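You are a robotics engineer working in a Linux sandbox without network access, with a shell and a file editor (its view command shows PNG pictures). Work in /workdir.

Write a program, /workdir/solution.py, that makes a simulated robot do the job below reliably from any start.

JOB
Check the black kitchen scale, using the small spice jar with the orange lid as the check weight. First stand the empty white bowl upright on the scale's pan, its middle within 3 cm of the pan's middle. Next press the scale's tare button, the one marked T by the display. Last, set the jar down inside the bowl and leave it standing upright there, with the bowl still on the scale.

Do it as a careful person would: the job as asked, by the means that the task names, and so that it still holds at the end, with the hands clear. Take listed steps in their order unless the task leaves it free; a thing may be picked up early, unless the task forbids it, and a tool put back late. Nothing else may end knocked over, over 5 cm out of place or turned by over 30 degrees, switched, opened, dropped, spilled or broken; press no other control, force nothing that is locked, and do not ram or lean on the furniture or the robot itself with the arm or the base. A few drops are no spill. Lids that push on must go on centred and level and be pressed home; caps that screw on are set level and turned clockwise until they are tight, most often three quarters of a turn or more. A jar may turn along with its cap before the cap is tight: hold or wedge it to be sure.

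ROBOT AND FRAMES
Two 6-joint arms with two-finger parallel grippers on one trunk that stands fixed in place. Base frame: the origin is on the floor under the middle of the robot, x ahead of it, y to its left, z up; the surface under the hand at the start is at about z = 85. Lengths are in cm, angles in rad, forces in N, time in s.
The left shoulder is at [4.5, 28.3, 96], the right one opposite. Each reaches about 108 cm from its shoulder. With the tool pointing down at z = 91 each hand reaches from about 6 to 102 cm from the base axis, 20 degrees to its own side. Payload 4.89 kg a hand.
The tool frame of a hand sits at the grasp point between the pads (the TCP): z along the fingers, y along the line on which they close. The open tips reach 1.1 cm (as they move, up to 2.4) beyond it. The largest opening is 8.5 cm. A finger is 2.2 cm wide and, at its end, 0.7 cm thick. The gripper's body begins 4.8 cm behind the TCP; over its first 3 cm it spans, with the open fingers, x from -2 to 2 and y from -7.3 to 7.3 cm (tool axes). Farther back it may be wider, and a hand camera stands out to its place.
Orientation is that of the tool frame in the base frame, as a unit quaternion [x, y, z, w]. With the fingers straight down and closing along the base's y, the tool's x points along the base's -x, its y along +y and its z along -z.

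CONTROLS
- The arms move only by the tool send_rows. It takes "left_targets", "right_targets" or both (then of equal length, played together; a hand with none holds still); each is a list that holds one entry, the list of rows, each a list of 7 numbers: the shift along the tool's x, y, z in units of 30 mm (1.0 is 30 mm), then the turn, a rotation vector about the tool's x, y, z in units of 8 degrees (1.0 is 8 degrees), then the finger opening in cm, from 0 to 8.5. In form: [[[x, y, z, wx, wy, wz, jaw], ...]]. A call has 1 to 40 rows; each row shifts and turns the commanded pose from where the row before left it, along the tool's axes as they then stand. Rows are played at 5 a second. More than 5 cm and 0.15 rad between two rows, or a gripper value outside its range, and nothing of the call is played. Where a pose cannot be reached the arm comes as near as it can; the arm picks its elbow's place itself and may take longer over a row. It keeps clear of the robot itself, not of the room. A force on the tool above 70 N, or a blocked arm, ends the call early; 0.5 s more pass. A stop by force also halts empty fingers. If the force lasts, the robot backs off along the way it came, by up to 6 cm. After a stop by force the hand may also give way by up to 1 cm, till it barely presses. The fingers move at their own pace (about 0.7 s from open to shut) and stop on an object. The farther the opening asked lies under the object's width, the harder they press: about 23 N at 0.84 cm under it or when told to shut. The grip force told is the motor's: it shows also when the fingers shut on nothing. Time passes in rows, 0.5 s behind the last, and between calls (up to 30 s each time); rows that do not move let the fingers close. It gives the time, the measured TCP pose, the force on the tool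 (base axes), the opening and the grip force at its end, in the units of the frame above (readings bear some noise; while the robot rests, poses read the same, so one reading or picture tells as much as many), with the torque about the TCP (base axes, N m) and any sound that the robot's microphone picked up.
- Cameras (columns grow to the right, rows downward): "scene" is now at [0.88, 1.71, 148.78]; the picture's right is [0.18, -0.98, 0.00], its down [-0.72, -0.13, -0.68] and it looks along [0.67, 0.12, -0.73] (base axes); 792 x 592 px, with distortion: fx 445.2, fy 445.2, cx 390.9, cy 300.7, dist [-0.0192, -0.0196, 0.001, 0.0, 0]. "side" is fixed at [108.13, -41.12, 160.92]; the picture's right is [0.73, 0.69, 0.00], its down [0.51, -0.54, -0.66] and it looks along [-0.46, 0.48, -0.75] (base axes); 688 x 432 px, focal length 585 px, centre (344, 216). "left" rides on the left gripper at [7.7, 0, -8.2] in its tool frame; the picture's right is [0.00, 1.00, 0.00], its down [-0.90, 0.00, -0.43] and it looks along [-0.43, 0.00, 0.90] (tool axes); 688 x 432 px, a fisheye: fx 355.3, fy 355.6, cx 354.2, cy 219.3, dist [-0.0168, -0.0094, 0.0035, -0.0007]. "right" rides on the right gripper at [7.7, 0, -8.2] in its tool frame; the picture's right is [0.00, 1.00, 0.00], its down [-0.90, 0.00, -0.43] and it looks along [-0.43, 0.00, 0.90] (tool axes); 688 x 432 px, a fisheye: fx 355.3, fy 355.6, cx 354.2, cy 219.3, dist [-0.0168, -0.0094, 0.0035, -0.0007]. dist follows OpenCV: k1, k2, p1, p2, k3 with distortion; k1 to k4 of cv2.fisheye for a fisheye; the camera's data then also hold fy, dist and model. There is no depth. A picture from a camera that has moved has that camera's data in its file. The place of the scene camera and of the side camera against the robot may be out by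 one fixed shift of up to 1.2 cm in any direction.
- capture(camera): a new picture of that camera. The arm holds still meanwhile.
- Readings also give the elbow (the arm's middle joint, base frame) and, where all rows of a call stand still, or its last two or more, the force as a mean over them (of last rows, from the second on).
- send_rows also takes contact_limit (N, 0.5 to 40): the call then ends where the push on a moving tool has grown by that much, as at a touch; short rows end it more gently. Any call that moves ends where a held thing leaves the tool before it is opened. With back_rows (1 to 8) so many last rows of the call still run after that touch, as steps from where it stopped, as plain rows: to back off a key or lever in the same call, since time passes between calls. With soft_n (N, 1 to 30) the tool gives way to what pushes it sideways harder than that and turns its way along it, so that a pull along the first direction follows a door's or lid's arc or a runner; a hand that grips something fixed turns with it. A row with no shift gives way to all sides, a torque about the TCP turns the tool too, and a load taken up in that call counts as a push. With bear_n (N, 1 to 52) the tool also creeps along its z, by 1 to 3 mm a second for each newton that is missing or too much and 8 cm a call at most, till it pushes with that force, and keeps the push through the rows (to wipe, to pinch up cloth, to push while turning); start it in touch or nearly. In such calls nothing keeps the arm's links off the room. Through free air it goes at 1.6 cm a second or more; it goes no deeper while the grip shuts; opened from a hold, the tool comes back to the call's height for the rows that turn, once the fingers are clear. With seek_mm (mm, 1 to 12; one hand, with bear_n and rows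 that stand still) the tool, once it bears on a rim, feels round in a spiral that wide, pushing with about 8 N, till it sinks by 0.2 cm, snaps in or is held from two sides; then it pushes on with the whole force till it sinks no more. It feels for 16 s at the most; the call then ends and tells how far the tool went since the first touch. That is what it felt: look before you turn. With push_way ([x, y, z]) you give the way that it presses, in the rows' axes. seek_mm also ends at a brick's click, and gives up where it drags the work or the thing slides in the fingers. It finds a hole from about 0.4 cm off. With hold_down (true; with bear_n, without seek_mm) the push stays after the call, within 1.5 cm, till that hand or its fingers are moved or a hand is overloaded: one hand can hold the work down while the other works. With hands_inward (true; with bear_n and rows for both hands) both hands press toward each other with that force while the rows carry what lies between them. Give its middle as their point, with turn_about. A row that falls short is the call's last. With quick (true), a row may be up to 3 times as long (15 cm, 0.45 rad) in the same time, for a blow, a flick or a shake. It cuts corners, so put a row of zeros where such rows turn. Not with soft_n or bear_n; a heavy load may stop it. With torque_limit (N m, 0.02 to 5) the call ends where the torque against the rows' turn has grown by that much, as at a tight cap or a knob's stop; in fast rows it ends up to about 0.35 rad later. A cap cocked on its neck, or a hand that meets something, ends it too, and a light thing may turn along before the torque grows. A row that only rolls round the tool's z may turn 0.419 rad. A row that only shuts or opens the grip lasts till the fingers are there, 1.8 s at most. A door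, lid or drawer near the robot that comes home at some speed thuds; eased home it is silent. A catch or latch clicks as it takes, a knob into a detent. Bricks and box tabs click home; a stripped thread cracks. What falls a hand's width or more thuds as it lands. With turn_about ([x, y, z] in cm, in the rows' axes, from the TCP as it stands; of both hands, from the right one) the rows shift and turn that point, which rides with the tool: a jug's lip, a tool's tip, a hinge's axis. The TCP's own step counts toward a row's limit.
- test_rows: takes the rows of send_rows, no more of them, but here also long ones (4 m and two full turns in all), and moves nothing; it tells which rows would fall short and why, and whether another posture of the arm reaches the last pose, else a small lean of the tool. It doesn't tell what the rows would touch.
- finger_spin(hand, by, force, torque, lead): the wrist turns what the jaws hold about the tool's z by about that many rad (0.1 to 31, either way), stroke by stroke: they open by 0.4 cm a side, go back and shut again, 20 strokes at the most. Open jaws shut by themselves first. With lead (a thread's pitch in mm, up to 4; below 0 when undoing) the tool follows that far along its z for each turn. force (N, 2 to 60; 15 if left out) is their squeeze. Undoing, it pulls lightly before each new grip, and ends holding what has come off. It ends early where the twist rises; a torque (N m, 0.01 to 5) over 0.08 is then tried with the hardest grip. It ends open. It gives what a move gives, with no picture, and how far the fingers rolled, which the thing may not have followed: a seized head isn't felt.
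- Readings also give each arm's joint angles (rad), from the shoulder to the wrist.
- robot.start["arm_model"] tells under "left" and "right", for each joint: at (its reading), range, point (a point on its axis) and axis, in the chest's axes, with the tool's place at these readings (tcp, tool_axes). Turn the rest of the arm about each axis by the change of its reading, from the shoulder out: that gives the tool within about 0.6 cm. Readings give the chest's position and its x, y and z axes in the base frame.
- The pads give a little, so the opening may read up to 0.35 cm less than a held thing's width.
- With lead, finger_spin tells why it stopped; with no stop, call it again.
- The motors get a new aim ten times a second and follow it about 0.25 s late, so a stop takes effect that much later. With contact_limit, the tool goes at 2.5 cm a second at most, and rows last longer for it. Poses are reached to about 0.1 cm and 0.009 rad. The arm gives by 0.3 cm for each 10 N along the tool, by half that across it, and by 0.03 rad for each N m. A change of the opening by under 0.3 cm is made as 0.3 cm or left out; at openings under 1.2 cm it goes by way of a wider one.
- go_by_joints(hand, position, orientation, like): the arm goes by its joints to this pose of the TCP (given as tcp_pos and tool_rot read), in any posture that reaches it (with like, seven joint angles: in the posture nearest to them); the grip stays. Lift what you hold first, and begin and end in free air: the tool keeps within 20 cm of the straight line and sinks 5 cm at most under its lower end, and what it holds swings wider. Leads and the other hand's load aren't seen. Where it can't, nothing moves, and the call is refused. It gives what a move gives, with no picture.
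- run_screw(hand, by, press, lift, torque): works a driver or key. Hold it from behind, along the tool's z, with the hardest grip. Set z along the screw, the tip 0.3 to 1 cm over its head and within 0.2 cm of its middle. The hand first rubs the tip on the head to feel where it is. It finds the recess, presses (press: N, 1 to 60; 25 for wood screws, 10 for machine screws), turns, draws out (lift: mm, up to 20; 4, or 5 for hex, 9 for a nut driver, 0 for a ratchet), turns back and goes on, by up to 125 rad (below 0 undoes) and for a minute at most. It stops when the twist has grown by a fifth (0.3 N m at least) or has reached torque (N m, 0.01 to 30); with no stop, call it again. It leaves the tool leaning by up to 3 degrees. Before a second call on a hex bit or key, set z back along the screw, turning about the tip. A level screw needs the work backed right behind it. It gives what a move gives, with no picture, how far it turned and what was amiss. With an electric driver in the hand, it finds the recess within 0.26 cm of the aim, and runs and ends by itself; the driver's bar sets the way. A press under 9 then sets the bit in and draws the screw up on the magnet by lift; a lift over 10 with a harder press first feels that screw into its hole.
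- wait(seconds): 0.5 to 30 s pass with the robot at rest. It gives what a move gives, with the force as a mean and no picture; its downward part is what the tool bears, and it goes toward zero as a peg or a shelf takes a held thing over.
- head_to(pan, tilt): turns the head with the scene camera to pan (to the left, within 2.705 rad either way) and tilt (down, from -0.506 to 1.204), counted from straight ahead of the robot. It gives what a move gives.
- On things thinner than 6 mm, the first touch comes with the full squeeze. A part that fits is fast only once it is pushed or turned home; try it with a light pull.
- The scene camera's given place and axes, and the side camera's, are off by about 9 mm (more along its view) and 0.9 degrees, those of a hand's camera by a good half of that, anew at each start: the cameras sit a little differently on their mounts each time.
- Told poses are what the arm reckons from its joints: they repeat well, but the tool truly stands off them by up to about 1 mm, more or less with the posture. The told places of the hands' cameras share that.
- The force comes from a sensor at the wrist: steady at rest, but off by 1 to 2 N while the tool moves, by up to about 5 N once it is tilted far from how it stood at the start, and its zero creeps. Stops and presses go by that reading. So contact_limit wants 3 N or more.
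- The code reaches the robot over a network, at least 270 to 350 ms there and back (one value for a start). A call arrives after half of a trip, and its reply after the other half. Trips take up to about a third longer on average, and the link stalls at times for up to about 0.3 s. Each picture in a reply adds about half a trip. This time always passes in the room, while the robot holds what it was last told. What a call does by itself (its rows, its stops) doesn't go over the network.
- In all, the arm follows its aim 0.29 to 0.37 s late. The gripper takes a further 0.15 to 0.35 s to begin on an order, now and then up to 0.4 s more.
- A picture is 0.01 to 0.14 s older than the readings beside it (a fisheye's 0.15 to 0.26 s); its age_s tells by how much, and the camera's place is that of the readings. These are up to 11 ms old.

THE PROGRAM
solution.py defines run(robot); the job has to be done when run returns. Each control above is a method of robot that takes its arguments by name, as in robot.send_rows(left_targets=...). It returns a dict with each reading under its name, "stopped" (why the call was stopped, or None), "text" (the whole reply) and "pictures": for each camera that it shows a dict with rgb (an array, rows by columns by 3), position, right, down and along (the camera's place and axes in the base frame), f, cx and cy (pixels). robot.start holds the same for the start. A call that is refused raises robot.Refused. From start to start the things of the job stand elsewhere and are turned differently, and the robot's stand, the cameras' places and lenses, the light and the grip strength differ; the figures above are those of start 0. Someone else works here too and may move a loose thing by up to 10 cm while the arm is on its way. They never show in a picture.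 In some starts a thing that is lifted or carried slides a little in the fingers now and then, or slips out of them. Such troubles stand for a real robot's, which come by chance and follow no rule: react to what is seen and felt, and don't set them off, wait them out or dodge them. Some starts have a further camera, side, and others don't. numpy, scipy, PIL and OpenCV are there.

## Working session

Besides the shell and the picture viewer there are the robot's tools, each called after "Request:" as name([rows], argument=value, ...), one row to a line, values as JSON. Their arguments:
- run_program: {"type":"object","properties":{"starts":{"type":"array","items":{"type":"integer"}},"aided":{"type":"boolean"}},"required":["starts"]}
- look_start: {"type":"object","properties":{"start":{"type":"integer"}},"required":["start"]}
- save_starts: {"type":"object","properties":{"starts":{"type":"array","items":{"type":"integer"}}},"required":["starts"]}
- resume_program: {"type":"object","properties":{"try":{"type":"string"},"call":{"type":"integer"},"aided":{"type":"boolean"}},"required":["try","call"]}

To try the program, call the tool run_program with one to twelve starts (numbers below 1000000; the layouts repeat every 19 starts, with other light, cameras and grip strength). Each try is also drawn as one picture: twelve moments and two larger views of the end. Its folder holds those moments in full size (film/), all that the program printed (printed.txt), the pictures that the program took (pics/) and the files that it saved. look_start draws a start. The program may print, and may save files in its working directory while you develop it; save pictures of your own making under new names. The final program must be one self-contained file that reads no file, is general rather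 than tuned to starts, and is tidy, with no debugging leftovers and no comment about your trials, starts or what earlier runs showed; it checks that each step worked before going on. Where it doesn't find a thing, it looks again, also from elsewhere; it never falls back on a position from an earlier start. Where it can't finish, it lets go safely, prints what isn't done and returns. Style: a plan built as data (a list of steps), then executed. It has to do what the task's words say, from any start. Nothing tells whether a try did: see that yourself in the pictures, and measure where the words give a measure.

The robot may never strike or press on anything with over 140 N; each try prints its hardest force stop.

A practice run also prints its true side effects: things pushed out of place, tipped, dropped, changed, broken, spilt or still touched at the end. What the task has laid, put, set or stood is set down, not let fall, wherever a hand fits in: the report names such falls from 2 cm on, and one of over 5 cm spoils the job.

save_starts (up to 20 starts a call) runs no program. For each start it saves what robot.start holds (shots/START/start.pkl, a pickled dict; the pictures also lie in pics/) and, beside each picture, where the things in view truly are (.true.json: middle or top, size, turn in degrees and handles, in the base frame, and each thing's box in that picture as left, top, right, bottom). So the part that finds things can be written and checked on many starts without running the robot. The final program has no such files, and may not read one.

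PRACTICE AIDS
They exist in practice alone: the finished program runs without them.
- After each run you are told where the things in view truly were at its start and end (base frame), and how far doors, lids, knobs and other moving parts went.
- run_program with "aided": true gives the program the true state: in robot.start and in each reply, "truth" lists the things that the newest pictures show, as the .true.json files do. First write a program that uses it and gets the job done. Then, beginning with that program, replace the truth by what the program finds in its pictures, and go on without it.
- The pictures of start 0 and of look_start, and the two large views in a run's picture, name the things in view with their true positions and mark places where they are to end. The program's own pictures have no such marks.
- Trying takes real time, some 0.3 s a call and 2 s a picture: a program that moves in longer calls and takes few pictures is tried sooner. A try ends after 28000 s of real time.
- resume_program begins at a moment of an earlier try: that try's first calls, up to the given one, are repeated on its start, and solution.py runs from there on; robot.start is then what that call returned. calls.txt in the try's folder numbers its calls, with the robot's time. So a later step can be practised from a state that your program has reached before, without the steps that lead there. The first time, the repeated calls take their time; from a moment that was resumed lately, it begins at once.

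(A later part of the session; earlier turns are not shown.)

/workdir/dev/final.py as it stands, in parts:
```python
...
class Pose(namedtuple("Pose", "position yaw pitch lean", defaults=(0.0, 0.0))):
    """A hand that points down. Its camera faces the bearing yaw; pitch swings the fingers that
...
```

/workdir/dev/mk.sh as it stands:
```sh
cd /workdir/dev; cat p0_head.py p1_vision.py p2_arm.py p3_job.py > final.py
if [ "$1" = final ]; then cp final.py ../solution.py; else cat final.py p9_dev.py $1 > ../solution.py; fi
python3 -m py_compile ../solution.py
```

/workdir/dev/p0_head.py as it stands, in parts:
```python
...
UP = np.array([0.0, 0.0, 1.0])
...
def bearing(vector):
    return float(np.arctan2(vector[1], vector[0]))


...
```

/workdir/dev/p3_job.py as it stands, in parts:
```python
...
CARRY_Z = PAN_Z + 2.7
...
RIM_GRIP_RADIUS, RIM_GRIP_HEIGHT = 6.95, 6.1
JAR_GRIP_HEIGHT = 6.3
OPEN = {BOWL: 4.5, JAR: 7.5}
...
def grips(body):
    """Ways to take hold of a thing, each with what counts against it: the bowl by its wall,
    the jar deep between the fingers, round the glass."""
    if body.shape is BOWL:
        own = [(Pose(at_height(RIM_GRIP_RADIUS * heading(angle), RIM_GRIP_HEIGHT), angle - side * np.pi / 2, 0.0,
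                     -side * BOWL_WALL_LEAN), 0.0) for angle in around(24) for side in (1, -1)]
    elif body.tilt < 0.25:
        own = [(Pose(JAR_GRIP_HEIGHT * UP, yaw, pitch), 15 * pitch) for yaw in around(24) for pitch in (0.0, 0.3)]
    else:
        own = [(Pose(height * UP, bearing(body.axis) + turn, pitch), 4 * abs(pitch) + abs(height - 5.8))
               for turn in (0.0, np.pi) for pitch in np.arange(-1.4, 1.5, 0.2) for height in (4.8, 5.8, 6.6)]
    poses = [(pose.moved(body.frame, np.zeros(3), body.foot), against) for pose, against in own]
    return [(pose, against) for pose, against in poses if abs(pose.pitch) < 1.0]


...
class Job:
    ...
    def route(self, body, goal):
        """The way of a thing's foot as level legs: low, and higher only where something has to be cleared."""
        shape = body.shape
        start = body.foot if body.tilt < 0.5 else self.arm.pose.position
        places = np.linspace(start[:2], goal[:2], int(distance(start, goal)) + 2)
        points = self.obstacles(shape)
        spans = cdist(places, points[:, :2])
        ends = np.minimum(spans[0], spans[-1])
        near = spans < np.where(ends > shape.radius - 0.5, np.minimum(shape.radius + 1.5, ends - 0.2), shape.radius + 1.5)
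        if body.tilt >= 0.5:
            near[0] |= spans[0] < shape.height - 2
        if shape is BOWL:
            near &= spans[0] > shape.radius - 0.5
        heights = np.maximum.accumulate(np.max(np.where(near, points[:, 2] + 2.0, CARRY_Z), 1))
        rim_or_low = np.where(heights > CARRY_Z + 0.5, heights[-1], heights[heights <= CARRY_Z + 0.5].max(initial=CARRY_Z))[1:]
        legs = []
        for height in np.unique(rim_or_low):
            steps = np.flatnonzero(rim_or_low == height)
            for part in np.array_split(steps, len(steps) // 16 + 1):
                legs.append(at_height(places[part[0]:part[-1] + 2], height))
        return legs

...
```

```bash
cd /workdir/dev; cat p1_vision.py
```

```text
# ---------------------------------------------------------------- seeing

class View:
    """A picture with its camera; mount is the camera's own error (shift, rotation vector)."""

    def __init__(self, picture, mount=np.zeros(6)):
        self.picture = picture
        told = np.column_stack([picture["right"], picture["down"], picture["along"]])
        self.position = np.asarray(picture["position"], float) + told @ mount[:3]
        self.axes = told @ Rotation.from_rotvec(mount[3:]).as_matrix()
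        self.focus = np.array([picture["f"], picture.get("fy") or picture["f"]])
        self.centre = np.array([picture["cx"], picture["cy"]])
        self.size = np.array(picture["rgb"].shape[1::-1])
        self.fisheye = picture.get("model") == "fisheye"
        self.distortion = np.zeros(5) if picture.get("dist") is None else np.array(picture["dist"], float)

    @cached_property
    def colours(self):
        return self.picture["rgb"].astype(np.float32)

    def project(self, points):
        """The pixels of points, and which of them lie within the picture."""
        x, y, z = np.moveaxis((points - self.position) @ self.axes, -1, 0)
        off_axis, k = np.arctan2(np.hypot(x, y), z), self.distortion
        if self.fisheye:
            t = off_axis ** 2
            gain = off_axis * (1 + t * (k[0] + t * (k[1] + t * (k[2] + t * k[3])))) / (np.hypot(x, y) + 1e-9)
            x, y = x * gain, y * gain
        else:
            x, y = x / np.maximum(z, 1e-3), y / np.maximum(z, 1e-3)
            t = np.minimum(x * x + y * y, 4.0)
            gain = 1 + t * (k[0] + t * (k[1] + t * k[4]))
            x, y = (x * gain + 2 * k[2] * x * y + k[3] * (t + 2 * x * x),
                    y * gain + 2 * k[3] * x * y + k[2] * (t + 2 * y * y))
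        pixels = np.stack([x, y], -1) * self.focus + self.centre
        return pixels, (off_axis < 1.0) & self.within(pixels)

    def within(self, pixels):
        return np.all((pixels > 1.5) & (pixels < self.size - 2.5), -1)

    def rays(self, pixels):
        """The lines of sight through pixels."""
        undistort = cv2.fisheye.undistortPoints if self.fisheye else cv2.undistortPoints
        flat = undistort(((pixels - self.centre) / self.focus)[:, None], np.eye(3), self.distortion)
        return unit(at_height(flat[:, 0], 1.0)) @ self.axes.T

    def cut(self, rays, point, normal=UP):
        """Where lines of sight meet the plane through a point."""
        return self.position + rays * ((point - self.position) @ normal / (rays @ normal))[..., None]

    def sample(self, points):
        """The colours at a two-dimensional array of points, and which of them are in view."""
        pixels, inside = self.project(points)
        u, v = np.moveaxis(np.clip(pixels, -10, 5000).astype(np.float32), -1, 0)
        return cv2.remap(self.colours, u, v, cv2.INTER_LINEAR, borderMode=cv2.BORDER_REPLICATE), inside

    def plan_view(self, centre, reach, cell, frame=np.eye(3)):
        """A plane seen square on: its places, their colours and which of them are in view."""
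        places = centre + square(reach, cell) @ frame[:, :2].T
        return (places, *self.sample(places))

    def hue_and_saturation(self, colours):
        """Hue in degrees about red, and saturation, with the picture's colour cast taken out."""
        pixels = self.colours[::4, ::4].reshape(-1, 3)
        light = pixels.mean(1)
        white = np.median(pixels[light >= np.percentile(light, 75)], 0) + 1.0
        hsv = cv2.cvtColor(colours * (white.mean() / white / 255), cv2.COLOR_RGB2HSV)
        return (hsv[..., 0] + 180) % 360 - 180, hsv[..., 1] * (hsv[..., 2] > 0.08)

    @cached_property
    def orange_patches(self):
        """Orange patches, cut out at several strengths of colour."""
        hue, saturation = self.hue_and_saturation(cv2.GaussianBlur(self.colours, (0, 0), 0.8))
        patches = []
        for least in (0.7, 0.55, 0.4, 0.27, 0.16):
            mask = ((hue > 21) & (hue < 46) & (saturation > least)).astype(np.uint8)
            mask = cv2.morphologyEx(mask, cv2.MORPH_OPEN, np.ones((3, 3), np.uint8))
            outlines = cv2.findContours(mask, cv2.RETR_EXTERNAL, cv2.CHAIN_APPROX_SIMPLE)[-2]
            patches += [Patch(self, outline, saturation) for outline in outlines if cv2.contourArea(outline) > 60]
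        return patches


def square(reach, cell):
    steps = np.arange(-int(reach / cell), int(reach / cell) + 1) * cell
    return np.stack(np.meshgrid(steps, steps), -1)


def gradients(colours, inside, blur):
    light = cv2.GaussianBlur(np.log(colours.mean(-1) + 12.0), (0, 0), blur)
    inside = cv2.erode(inside.astype(np.uint8), np.ones((3, 3), np.uint8))
    return [cv2.Sobel(light, cv2.CV_32F, *way, scale=1 / 8) * inside for way in ((1, 0), (0, 1))]


def correlate(image, kernel):
    return cv2.filter2D(image.astype(np.float32), -1, kernel.astype(np.float32), borderType=cv2.BORDER_CONSTANT)


def peak(scores, places, centre, reach):
    scores = np.where(np.linalg.norm(places - centre, axis=-1) <= reach, scores, -1.0)
    best = np.unravel_index(np.argmax(scores), scores.shape)
    return Found(places[best], float(scores[best]))


def best_of(finds):
    return max(finds, key=lambda found: found.score, default=NOTHING)


def softened(misfits):
    """Misfits, in units of their noise, with the weight of the large ones cut down."""
    return np.sign(misfits) * np.sqrt(np.log1p(misfits ** 2))


def trace(view, points, normals, tangents, width, ridge=False):
    """Along each normal: the place of the steepest brightening or of the clearest bright ridge,
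    how marked it is, and whether the whole line is in view."""
    spacing = 0.04
    spare = 8 if ridge else 1
    steps = np.arange(-int(width / spacing) - spare, int(width / spacing) + spare + 1) * spacing
    lines = points[:, None] + normals[:, None] * steps[:, None]
    samples = [view.sample(lines + tangents[:, None] * s) for s in (-0.15, 0.0, 0.15)]
    light = cv2.GaussianBlur(np.mean([colours.mean(-1) for colours, _ in samples], 0), (0, 1), 1.5)
    before, here, after = light[:, :-2 * spare], light[:, spare:-spare], light[:, 2 * spare:]
    response = here - (before + after) / 2 if ridge else (after - before) / (2 * spacing)
    response /= cv2.GaussianBlur(here, (0, 1), 6.0) + 12.0
    best, each = np.argmax(response[:, 1:-1], 1) + 1, np.arange(len(points))
    left, top, right = (response[each, best + step] for step in (-1, 0, 1))
    between = np.clip((right - left) / (2 * np.maximum(2 * top - left - right, 1e-6)), -0.5, 0.5)
    in_view = samples[1][1].all(1)
    strength = np.where(in_view & (top >= np.maximum(left, right)), top, 0.0)
    return lines[each, best + spare] + normals * (between * spacing)[:, None], strength, in_view


# How far a guessed pose may be off: sideways, in height and in tilt.
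AS_GUESSED, ROUGHLY, FREELY = (10.0, 0.15, 0.015), (10.0, 1.0, 0.12), (10.0, 3.0, 0.6)


def adjusted(body, misfit, slack, pivot=None):
    """Shifts a body, and tilts it about a pivot, until it fits."""
    spread, pivot = np.repeat(slack, (2, 1, 2)), body.mark if pivot is None else pivot

    def changed(x):
        x = x * spread
        return body.moved(Rotation.from_rotvec(body.frame[:, :2] @ x[3:]).as_matrix(), pivot, pivot + x[:3])

    fit = least_squares(lambda x: np.append(0.6 * softened(misfit(changed(x))), x), np.zeros(5),
                        x_scale="jac", ftol=1e-3, max_nfev=25)
    return changed(fit.x)


# The scale

def scale_outline():
    """Points on the scale's edge and on its display's, with normals from dark to light."""
    points, normals = [], []
    for normal in np.round(heading(around(4))):
        along = turned(normal, np.pi / 2)
        for half, corner, middle, sign in ((SCALE_HALF, SCALE_CORNER, (0, 0), 1), (DISPLAY_HALF, 0.3, DISPLAY, -1)):
            length = abs(along @ half) - corner
            for s in np.linspace(-length, length, int(length * (3 if sign > 0 else 6))):
                points.append(middle + normal * half + along * s)
                normals.append(sign * normal)
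    return np.array(points), np.array(normals)


OUTLINE, OUTLINE_NORMALS = scale_outline()
ON_DISPLAY = np.all(np.abs(OUTLINE - DISPLAY) < np.add(DISPLAY_HALF, 0.1), axis=1)
OUTLINE_Z = np.where(ON_DISPLAY, PAN_Z, PAN_Z - SCALE_BEVEL)


def search_scale(view, centre, reach):
    """The place and turn where a dark slab with a light display fits the picture best."""
    cell, half = 0.6, 24
    centre = at_height(centre, PAN_Z)
    places, colours, inside = view.plan_view(centre, reach + half * cell, cell)
    dx, dy = gradients(colours, inside, 1.0)
    strength = np.hypot(dx, dy) + 0.06
    finds = []
    for yaw in around(72):
        kernel = np.zeros((2 * half + 1, 2 * half + 1, 2))
        column, row = np.round(turned(OUTLINE, yaw) / cell).astype(int).T + half
        np.add.at(kernel, (row, column), turned(OUTLINE_NORMALS, yaw) / len(OUTLINE))
        scores = correlate(dx / strength, kernel[..., 0]) + correlate(dy / strength, kernel[..., 1])
        place, score = peak(scores, places, centre, reach)
        finds.append(Found(np.append(place[:2], yaw), score))
    return best_of(finds)


def scale_edges(view, scale, width):
    """The outline points that show as clear edges, and the camera's own rays to these edges."""
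    points = at_height(on_scale(scale, OUTLINE), OUTLINE_Z)
    normals = at_height(turned(OUTLINE_NORMALS, scale[2]), 0.0)
    edges, rise, _ = trace(view, points, normals, np.cross(UP, normals), width)
    side_shows = np.sum((view.position - points) * normals, 1) > 1.5
    keep = (rise > 0.8) & (ON_DISPLAY | ~side_shows)
    return keep, (edges[keep] - view.position) @ view.axes


def edge_misfit(view, scale, keep, rays):
    off = view.cut(rays @ view.axes.T, OUTLINE_Z[keep, None] * UP)[:, :2] - on_scale(scale, OUTLINE[keep])
    return np.sum(off * turned(OUTLINE_NORMALS[keep], scale[2]), 1)


def fit_scale(view, scale):
    """Refines the scale's pose on its edges; the score is the share of them that fits."""
    for width in (1.5, 1.2, 0.6):
        keep, rays = scale_edges(view, scale, width)
        if keep.sum() < 25:
            return Found(scale, 0.0)
        fit = least_squares(lambda pose: edge_misfit(view, pose, keep, rays), scale, loss="cauchy", f_scale=width / 4)
        scale = fit.x
    return Found(scale, float(np.sum(np.abs(fit.fun) < 0.3) / len(OUTLINE)))


def spot_scale(view, centre, reach):
    rough = search_scale(view, centre, reach)
    fine = fit_scale(view, rough.pose)
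    return Found(fine.pose, (rough.score + fine.score) / 2)


def fit_mount(pictures, scales):
    """A hand camera's own error, from pictures of the scale taken with the hand turned.
    Gives it with the scale's pose and the middling misfit of the edges."""
    spread = np.array([0.45, 0.45, 0.6, 0.007, 0.007, 0.007])
    x = np.append(scales[-1], np.zeros(6))
    for width in (1.0, 0.5):
        edges = [scale_edges(View(picture, x[3:] * spread), pose, width) for picture, pose in zip(pictures, scales)]

        def misfit(x):
            return np.concatenate([edge_misfit(View(picture, x[3:] * spread), x[:3], *found)
                                   for picture, found in zip(pictures, edges)])

        for noise in (1.0, 0.3, 0.1):
            x = least_squares(lambda x: np.append(softened(misfit(x) / noise), x[3:]), x, ftol=1e-4).x
        scales = [x[:3]] * len(pictures)
    return x[3:] * spread, x[:3], float(np.median(np.abs(misfit(x))))


def display_text_width(view, scale):
    """How wide the display's text is, or None where it cannot be read."""
    cell = 0.05
    across, up = (np.arange(0.2 - half, half - 0.2, cell) for half in DISPLAY_HALF)
    places = on_scale(scale, np.stack(np.meshgrid(across, up), -1) + DISPLAY)
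    colours, inside = view.sample(at_height(places, PAN_Z))
    light = cv2.GaussianBlur(colours.mean(-1), (0, 0), 1.0)
    ground = cv2.morphologyEx(light, cv2.MORPH_CLOSE, np.ones((15, 15), np.uint8))
    ink = (1 - light / (ground + 1.0))[4:-4]
    if not inside.all() or ink.max() < 0.2 or ground.max() > 250 or ground.min() < 0.45 * ground.max():
        return None
    columns = np.flatnonzero(np.sum(ink > 0.45 * ink.max(), 0) >= 3)
    return float((columns[-1] - columns[0]) * cell) if len(columns) else None


# The bowl

def search_bowl(view, guess, reach):
    """The place, in the plane of a guessed lip, where the picture's lines best follow a ring."""
    cell = 0.3 if reach > 15 else 0.2
    places, colours, inside = view.plan_view(guess.mark, reach + LIP_RADIUS + 1, cell, guess.frame)
    dx, dy = gradients(colours, inside, 0.7)
    xx, yy, xy = (cv2.GaussianBlur(v, (0, 0), 0.7) for v in (dx * dx, dy * dy, dx * dy))
    strength = xx + yy + 0.012 ** 2
    offsets = square(LIP_RADIUS + 1, cell)
    ring = np.exp(-0.5 * ((np.linalg.norm(offsets, axis=-1) - LIP_RADIUS) / (0.7 * cell)) ** 2)
    ring /= ring.sum()
    twice = 2 * np.arctan2(offsets[..., 1], offsets[..., 0])
    scores = correlate((xx - yy) / strength, ring * np.cos(twice)) + correlate(2 * xy / strength, ring * np.sin(twice))
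    place, score = peak(scores, places, guess.mark, reach)
    return Found(Body.marked(BOWL, place, guess.axis), score)


def lip_sights(view, bowl, width):
    """The rays to the bright lip near where it is expected, how squarely each is seen, and how many were sought."""
    outward = heading(around(90)) @ bowl.frame[:, :2].T
    points, tangents = bowl.mark + LIP_RADIUS * outward, np.cross(bowl.axis, outward)
    sights = unit(points - view.position)
    normals = unit(np.cross(tangents, sights))
    lip, strength, sought = trace(view, points, normals, tangents, width, ridge=True)
    outer_wall_shows = np.sum((outward - np.tan(BOWL_WALL_LEAN) * bowl.axis) * sights, 1) < -0.1
    sought &= ~outer_wall_shows
    keep = sought & (strength > 0.012)
    return lip[keep] - view.position, np.abs(np.sum(normals * outward, 1))[keep], sought.sum()


def fit_bowl(views, bowl, slack, pivot=None):
    """Refines a bowl's pose on its lip; the score is the share of it that fits in the worst view."""
    for width in (0.9, 0.6, 0.4):
        sights = [lip_sights(view, bowl, width) for view in views]

        def misfits(body):
            return [(np.linalg.norm(view.cut(rays, body.mark, body.axis) - body.mark, axis=1) - LIP_RADIUS) * squarely
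                    for view, (rays, squarely, _) in zip(views, sights)]

        bowl = adjusted(bowl, lambda body: np.concatenate(misfits(body)) / (width / 3), slack, pivot)
    return Found(bowl, min(float(np.sum(np.abs(off) < 0.15) / max(sought, 45))
                           for off, (_, _, sought) in zip(misfits(bowl), sights)))


def rated_bowl(view, guess, slack, pivot=None):
    bowl, share = fit_bowl([view], guess, slack, pivot)
    return Found(bowl, (share + search_bowl(view, bowl, 0.3).score) / 2)


def spot_bowl(view, guesses, reach, slack):
    rough = sorted((search_bowl(view, guess, reach) for guess in guesses), key=lambda found: -found.score)
    return best_of(rated_bowl(view, found.pose, slack) for found in rough[:3])


def held_bowl(view, bowl, place, axes):
    """A bowl whose wall is pinched at a place: as it was, unless a slid or tipped one fits clearly better."""
    angles = (0, -0.15, 0.15, -0.3, 0.3)
    guesses = [bowl.moved(spin(axes[:, 1], roll) @ spin(axes[:, 0], droop), place, place + slide * axes[:, 2])
               for roll in angles for droop in angles for slide in (0.0, 1.2)]
    guesses.sort(key=lambda guess: -search_bowl(view, guess, 0.3).score)
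    same = rated_bowl(view, bowl, (0.15, 0.3, 0.03), place)
    other = best_of(rated_bowl(view, guess, (0.15, 0.5, 0.06), place) for guess in guesses[:4])
    return other if other.score > max(0.55, same.score + 0.08) else Found(bowl, same.score)


# The jar

class Patch:
    """A patch in a picture, told by how far it extends in each direction across the line of sight."""
    DIRECTIONS = heading(around(32))

    def __init__(self, view, outline, saturation):
        hull = cv2.convexHull(outline)
        left, top, width, height = cv2.boundingRect(outline)
        vivid = min(1.0, 0.55 + 0.65 * np.percentile(saturation[top:top + height, left:left + width], 75))
        pixels = hull[:, 0].astype(float)
        rays = view.rays(pixels)
        self.view, self.quality = view, vivid * cv2.contourArea(outline) / cv2.contourArea(hull)
        self.sight = view.rays((pixels.min(0) + pixels.max(0))[None] / 2)[0]
        self.frame = tipping(self.sight)
        extents = self.extents(rays)
        self.whole = view.within(pixels[extents.argmax(0)])
        self.extent = extents.max(0) + 0.5 / view.focus[0]

    def extents(self, rays):
        local = rays @ self.frame
        return local[:, :2] / np.maximum(local[:, 2:], 1e-3) @ self.DIRECTIONS.T

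    def misfit(self, jar):
        """By how much the patch is larger than this jar's lid would look, in units of the noise."""
        rays = jar.mark + LID_SURFACE @ jar.frame.T - self.view.position
        noise = 0.07 / np.linalg.norm(jar.mark - self.view.position) + 0.4 / self.view.focus[0]
        return (self.extent - self.extents(rays).max(0))[self.whole] / noise

    def score(self, jar):
        return self.quality * float(np.sum(np.exp(-(self.misfit(jar) / 2) ** 2)) / max(self.whole.sum(), 12))


LID_SURFACE = revolved(LID_PROFILE)


def lid_patches(view, jar, reach):
    """The patches that might be the lid of a jar shifted sideways by up to reach, each with that jar."""
    pairs = []
    for patch in view.orange_patches:
        if patch.sight[2] < -0.1 and patch.whole.sum() >= 8:
            shift = view.cut(patch.sight, jar.mark) - jar.mark
            width = np.mean(patch.extent) * np.linalg.norm(jar.mark + shift - view.position)
            if np.linalg.norm(shift) <= reach and 1.0 < width < 3.2:
                pairs.append((patch, jar.shifted(shift)))
    return pairs


def fit_jar(views, jar, slack):
    """Refines a jar's pose on the outlines of its lid; the score is that of the worst view."""
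    for _ in range(2):
        choices = [lid_patches(view, jar, 5.0) for view in views]
        if not all(choices):
            return NOTHING
        patches = [max(pairs, key=lambda pair: pair[0].score(pair[1]))[0] for pairs in choices]
        for softness in (8.0, 1.0):
            jar = adjusted(jar, lambda body: np.concatenate([p.misfit(body) for p in patches]) / softness, slack)
    return Found(jar, min(patch.score(jar) for patch in patches))


def best_lid(pairs, slack):
    pairs = sorted(pairs, key=lambda pair: np.mean(np.abs(pair[0].misfit(pair[1]))) / pair[0].quality)
    fits = [(patch, adjusted(jar, patch.misfit, slack)) for patch, jar in pairs[:8]]
    return best_of(Found(jar, patch.score(jar)) for patch, jar in fits)


def spot_jar(view, guesses, reach, slack):
    return best_lid([pair for guess in guesses for pair in lid_patches(view, guess, reach)], slack)


def held_jar(view, jar):
    """A jar between the fingers, which may have slid along its axis."""
    guesses = [jar.shifted(-slide * jar.axis) for slide in range(6)]
    return best_lid([(patch, guess) for guess in guesses for patch, _ in lid_patches(view, guess, 3.0)], (0.05, 1.0, 0.01))


def with_glass(views, jar):
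    """A lid looks alike from both ends: the glass is where it can rest, or else where lines and print show."""
    other = Body.marked(JAR, jar.mark, -jar.axis)
    if abs(jar.axis[2]) > 0.3:
        return jar if jar.axis[2] > 0 else other

    def detail(view, body):
        across = unit(np.cross(body.axis, body.middle - view.position))
        places = np.arange(1.0, 8.0, 0.1)[:, None, None] * body.axis + np.arange(-2.4, 2.4, 0.1)[:, None] * across
        dx, dy = gradients(*view.sample(body.foot + places), 0.7)
        return np.mean(np.minimum(np.hypot(dx, dy), 0.04))

    return max((jar, other), key=lambda body: sum(detail(view, body) for view in views))


# The fruit

def spot_fruit(view, centre, reach):
    """A red fruit on the top: nothing to handle, only to keep clear of."""
    cell, centre = 0.4, at_height(centre, TOP_Z + FRUIT.mark)
    places, colours, inside = view.plan_view(centre, reach + 8, cell)
    hue, saturation = view.hue_and_saturation(colours)
    red = inside * (saturation > 0.4) * np.where(np.abs(hue) < 21, 1.0, 0.5 * (np.abs(hue) < 60))
    out = np.linalg.norm(square(2 * FRUIT.radius, cell), axis=-1) / FRUIT.radius
    spot, surround = out < 0.95, (out > 1.45) & (out < 2.0)
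    place, score = peak(correlate(red, spot / spot.sum() - surround / surround.sum()), places, centre, reach)
    return Found(Body.marked(FRUIT, place), score)
```

```bash
cd /workdir/dev; python3 - <<'E'
s=open('p3_job.py').read()
s=s.replace("JAR_GRIP_HEIGHT = 6.3","JAR_GRIP_HEIGHT = 7.0")
s=s.replace("""        own = [(Pose(height * UP, bearing(body.axis) + turn, pitch), 4 * abs(pitch) + abs(height - 5.8))
               for turn in (0.0, np.pi) for pitch in np.arange(-1.4, 1.5, 0.2) for height in (4.8, 5.8, 6.6)]
""","""        own = [(Pose(height * UP, bearing(body.axis) + turn, pitch), 4 * abs(pitch) + abs(height - 6.0))
               for turn in (0.0, np.pi) for pitch in np.linspace(-1.4, 1.4, 15)
               for height in (5.0, 6.0, JAR_GRIP_HEIGHT) if height == JAR_GRIP_HEIGHT or abs(pitch) > 0.7]
""")
s=s.replace("""        heights = np.maximum.accumulate(np.max(np.where(near, points[:, 2] + 2.0, CARRY_Z), 1))
        rim_or_low = np.where(heights > CARRY_Z + 0.5, heights[-1], heights[heights <= CARRY_Z + 0.5].max(initial=CARRY_Z))[1:]
        legs = []
        for height in np.unique(rim_or_low):
            steps = np.flatnonzero(rim_or_low == height)
""","""        needed = np.maximum.accumulate(np.max(np.where(near, points[:, 2] + 2.0, 0.0), 1))
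        heights = np.where(needed[1:] > CARRY_Z, needed[-1], CARRY_Z)
        legs = []
        for height in np.unique(heights):
            steps = np.flatnonzero(heights == height)
""")
open('p3_job.py','w').write(s)
E
sh mk.sh
```

```text
(no output)
```

Request:
run_program(starts=[17,25], aided=true)

```text
start 17: the program ran to its end; ended at 187 s after 78 calls; force stops 0; side effects: none; picture: runs/008_start17/film.png
truly, at the start (base frame, cm): cereal bowl middle [65.1, -4.9, 88.4], turned 46.0 degrees; kitchen scale pan top [82.5, 14.6, 86.8], turned -45.0 degrees; kitchen scale tare button middle [79.1, 3.4, 86.9], slid to -0.0 (shut 0.0, open 0.2); spice jar middle [53.5, 1.1, 90.0], turned -166.0 degrees; cereal bowl top [65.1, -4.9, 85.8], turned 46.0 degrees; lid middle [53.5, 1.1, 94.4], turned -166.0 degrees; apple middle [74.2, 34.6, 88.3], turned -135.0 degrees; kitchen scale middle [81.2, 13.4, 85.9], turned -45.0 degrees
truly, at the end (base frame, cm): cereal bowl middle [82.8, 15.0, 90.2], turned 46.0 degrees; kitchen scale pan top [82.5, 14.6, 86.8], turned -45.0 degrees; kitchen scale tare button middle [79.1, 3.4, 86.9], slid to -0.0 (shut 0.0, open 0.2); spice jar middle [82.7, 14.9, 92.6], turned -166.0 degrees; cereal bowl top [82.8, 15.0, 87.6], turned 46.0 degrees
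truly, parts that move: kitchen scale tare button slides from 0 (shut) to 2 (open) mm: -0 at the start, -0 to 1.3 on the way, -0 at the end
Done.

start 25: the program ran to its end; ended at 174 s after 78 calls; force stops 0; side effects: none; picture: runs/008_start25/film.png
truly, at the start (base frame, cm): cereal bowl middle [75.7, -23.3, 88.4], turned -135.0 degrees; kitchen scale pan top [69.9, -3.7, 86.8], turned -45.0 degrees; kitchen scale tare button middle [66.4, -14.9, 86.9], slid to -0.0 (shut 0.0, open 0.2); spice jar middle [43.8, 3.3, 90.0], turned -7.0 degrees; cereal bowl top [75.7, -23.3, 85.8], turned -135.0 degrees; apple middle [61.5, 16.3, 88.3], turned -135.0 degrees; lid middle [43.8, 3.3, 94.4], turned -7.0 degrees; kitchen scale middle [68.6, -4.9, 85.9], turned -45.0 degrees; side plate middle [91.9, -49.5, 92.0], turned -135.0 degrees
truly, at the end (base frame, cm): cereal bowl middle [70.0, -3.2, 90.2], turned -139.0 degrees; kitchen scale pan top [69.9, -3.7, 86.8], turned -45.0 degrees; kitchen scale tare button middle [66.4, -14.9, 86.9], slid to -0.0 (shut 0.0, open 0.2); spice jar middle [69.8, -3.2, 92.6], turned -7.0 degrees; cereal bowl top [70.0, -3.2, 87.6], turned -139.0 degrees; apple middle [61.5, 16.3, 88.3], turned -135.0 degrees
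truly, parts that move: kitchen scale tare button slides from 0 (shut) to 2 (open) mm: -0 at the start, -0 to 1.1 on the way, -0 at the end; top drawer slides from 0 (shut) to 475 (open) mm: 0 at the start, 0 to 0 on the way, 0 at the end; second drawer slides from 0 (shut) to 475 (open) mm: 0 at the start, 0 to 0 on the way, 0 at the end
slid: bowl by [-0.2  1.2 -0. ], tilt now 9
slid: bowl by [ 0.1 -1.   1.1], tilt now 7
Done.
```

```bash
cd /workdir; grep -n "JAR_GRIP_HEIGHT =" dev/p3_job.py; cat runs/008_start25/trace.txt | cut -c1-170 | sed -n 1,75p
```

```text
8:JAR_GRIP_HEIGHT = 7.0
  #1 cap left c[75.7, -23.3, 88.4]/0 s[43.8, 3.3, 90.0]/0
  #2 cap right c[75.7, -23.3, 88.4]/0 s[43.8, 3.3, 90.0]/0
    spot_scale [70.55 -5.73 -0.79] score 0.57
    spot_scale [68.85 -5.41 -0.8 ] score 0.73
    spot_scale [67.98 -5.15 -0.78] score 0.64
    spot_scale [68.68 -5.28 -0.78] score 0.81
    spot_bowl mid [ 75.  -23.4  90.8] tilt 1 score 0.97 err 2.56
    spot_bowl mid [ 75.8 -23.7  88.1] tilt 1 score 0.78 err 0.49
    spot_bowl mid [ 75.8 -23.7  88.1] tilt 1 score 0.77 err 0.49
    spot_bowl mid [ 75.  -23.4  88.5] tilt 1 score 0.97 err 0.72
    spot_bowl mid [ 76.  -23.7  88.8] tilt 1 score 0.98 err 0.64
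    spot_jar mid [42.6  3.2 92.6] tilt 0 score 0.94 err 2.77
    spot_jar mid [90.2  5.2 88.9] tilt 0 score 0.19 err 46.43
    spot_jar mid [93.7 14.4 87. ] tilt 87 score 0.20 err 51.05
    spot_jar mid [58.7 17.4 93.3] tilt 0 score 0.32 err 20.77
    spot_jar mid [80.9  2.3 86.4] tilt 83 score 0.53 err 37.35
    spot_jar mid [46.4  1.2 93.3] tilt 0 score 0.92 err 4.59
    plan carry the bowl right [ 75.91 -30.68  91.44  -0.     0.01   0.33] [69.95 -4.01 86.8 ] 0.0 costs [0.4, 0.0]
  #3 t10.5 l n10 cl [38.41, 26.32, 116.99] F [0.3, -0.2, -0.4] op 8.53 0.0  
  #4 t14.3 r n14 cl [68.11, -7.73, 106.89] F [0.3, -0.4, -0.8] op 8.53 0.2  
  #5 cap right c[75.7, -23.3, 88.4]/0 s[43.8, 3.3, 90.0]/0
    spot_scale [68.94 -5.01 -0.79] score 0.89
  #6 t19.6 r n19 cl [67.68, -4.16, 104.03] F [0.1, -0.3, -0.3] op 8.53 0.1  
  #7 cap right c[75.7, -23.3, 88.4]/0 s[43.8, 3.3, 90.0]/0
    spot_scale [68.77 -4.98 -0.79] score 0.71
  #8 t23.4 r n11 cl [65.45, -6.24, 109.69] F [-0.6, -0.1, -0.7] op 8.53 0.0  
  #9 cap right c[75.7, -23.3, 88.4]/0 s[43.8, 3.3, 90.0]/0
    spot_scale [68.77 -5.04 -0.79] score 0.90
    fit_mount [array([ 0.143,  0.023, -0.371, -0.003, -0.001, -0.   ]), array([68.773, -4.957, -0.793]), 0.021]
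  #10 t26.8 r n9 cl [74.59, -24.67, 109.46] F [-0.1, 0.4, -0.2] op 8.53 0.0  
  #11 cap right c[75.7, -23.3, 88.4]/0 s[43.8, 3.3, 90.0]/0
    spot_bowl mid [ 75.7 -23.5  88.5] tilt 1 score 0.96 err 0.25
  #12 t30.7 r n12 cl [74.36, -22.74, 109.25] F [1.2, -0.3, -0.8] op 8.53 0.2  
  #13 cap right c[75.7, -23.3, 88.4]/0 s[43.8, 3.3, 90.0]/0
    fit_bowl mid [ 75.8 -23.4  88.4] tilt 0 score 0.90 err 0.17
    plan carry the bowl right [ 75.79 -30.39  91.1    0.    -0.     0.32] [70.06 -3.69 86.8 ] -0.0 costs [0.4, 0.0]
  #14 t36.1 r n11 cl [75.8, -33.15, 99.61] F [0.9, -0.8, 0.2] op 4.51 0.0  
  #15 cap right c[75.7, -23.3, 88.4]/0 s[43.8, 3.3, 90.0]/0
    spot_bowl mid [ 75.8 -23.5  88.5] tilt 1 score 0.83 err 0.26
  #16 t39.3 r n9 cl4.0 [75.85, -31.95, 95.35] F [1.0, -0.1, 0.3] op 4.51 0.1  
  #17 cap right c[75.7, -23.3, 88.4]/0 s[43.8, 3.3, 90.0]/0
    spot_bowl mid [ 75.8 -23.5  88.5] tilt 0 score 0.82 err 0.25
  #18 t42.7 r n10 cl4.0 [75.87, -30.44, 91.16] F [0.2, -0.7, -0.2] op 4.51 0.1  
  #19 t45.0 r n3 cl [75.86, -30.45, 91.11] F [0.3, -1.2, 0.5] op 1.11 31.4  
  #20 t47.7 r n9 cl8.0 [75.84, -30.45, 95.6] F [0.3, -1.8, -5.4] op 1.64 27.3  
  #21 cap right c[76.1, -22.8, 91.9]/1 s[43.8, 3.3, 90.0]/0
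    held_bowl mid [ 76.  -22.9  93.2] tilt 9 score 0.67 err 1.36
    spot_scale [68.82 -4.99 -0.79] score 0.33
slid: bowl by [-0.2  1.2 -0. ], tilt now 9
  #22 t54.7 r n26 cl5.0 [72.53, -20.08, 96.29] F [0.8, -0.4, -3.6] op 1.05 31.8  
  #23 cap right c[72.7, -13.1, 91.6]/9 s[43.8, 3.3, 90.0]/0
    held_bowl mid [ 72.7 -13.4  91.5] tilt 7 score 0.70 err 0.34
    spot_scale [68.75 -4.8  -0.78] score 0.41
slid: bowl by [ 0.1 -1.   1.1], tilt now 7
  #24 t61.3 r n24 cl5.0 [69.79, -10.71, 96.78] F [0.7, -0.3, -4.6] op 1.05 31.9  
  #25 cap right c[70.1, -3.2, 92.9]/4 s[43.8, 3.3, 90.0]/0
    held_bowl mid [70.1 -3.6 92.8] tilt 0 score 0.62 err 0.40
  #26 t63.1 r n1 cl5.0 [69.7, -10.82, 96.78] F [1.0, -0.8, -4.5] op 1.05 32.3  
  #27 t64.8 r n4 cl4.0 [69.84, -10.71, 95.16] F [0.1, 0.5, -4.0] op 1.05 31.8  
  #28 t67.7 r n20 cl4.0 [69.79, -10.75, 94.01] F [1.2, -0.9, -3.1] op 1.01 31.6  stopped in row 11 (right hand): the force on the tool changed by as mu
  #29 t69.8 r n3 cl [69.79, -10.75, 94.02] F [0.9, -0.8, -0.9] op 3.67 0.1  
  #30 t71.9 r n6 cl [69.47, -12.64, 100.76] F [1.3, -0.8, -0.1] op 3.67 0.0  
  #31 t75.3 r n12 cl [69.16, -4.76, 110.89] F [1.0, -1.1, -0.7] op 8.48 0.0  
  #32 cap right c[70.0, -3.2, 90.2]/0 s[43.8, 3.3, 90.0]/0
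    spot_bowl mid [70.1 -3.4 90.3] tilt 1 score 0.96 err 0.26
  #33 t79.1 r n12 cl [68.6, -3.1, 110.99] F [0.1, -0.5, -0.4] op 8.48 0.1  
  #34 cap right c[70.0, -3.2, 90.2]/0 s[43.8, 3.3, 90.0]/0
    fit_bowl mid [70.1 -3.4 90.3] tilt 1 score 1.00 err 0.21
    plan press the tare button right [ 66.46 -14.94  89.4    1.26   0.     0.  ] costs [5.1, 4.6]
  #35 t83.3 r n13 cl [64.1, -12.28, 104.03] F [0.2, 0.8, 0.2] op 8.48 0.2  
  #36 cap right c[70.0, -3.2, 90.2]/0 s[43.8, 3.3, 90.0]/0
    display_text_width 4.9
    plan press the tare button right [ 66.48 -14.97  89.4    1.27   0.     0.  ] costs [5.1, 4.5]
  #37 t86.6 r n3 cl [64.1, -12.29, 104.03] F [1.1, 0.2, -0.4] op 0.0 20.5  
  #38 t88.3 r n4 cl [66.46, -15.04, 97.41] F [0.3, 0.3, -0.5] op 0.0 20.7  
```

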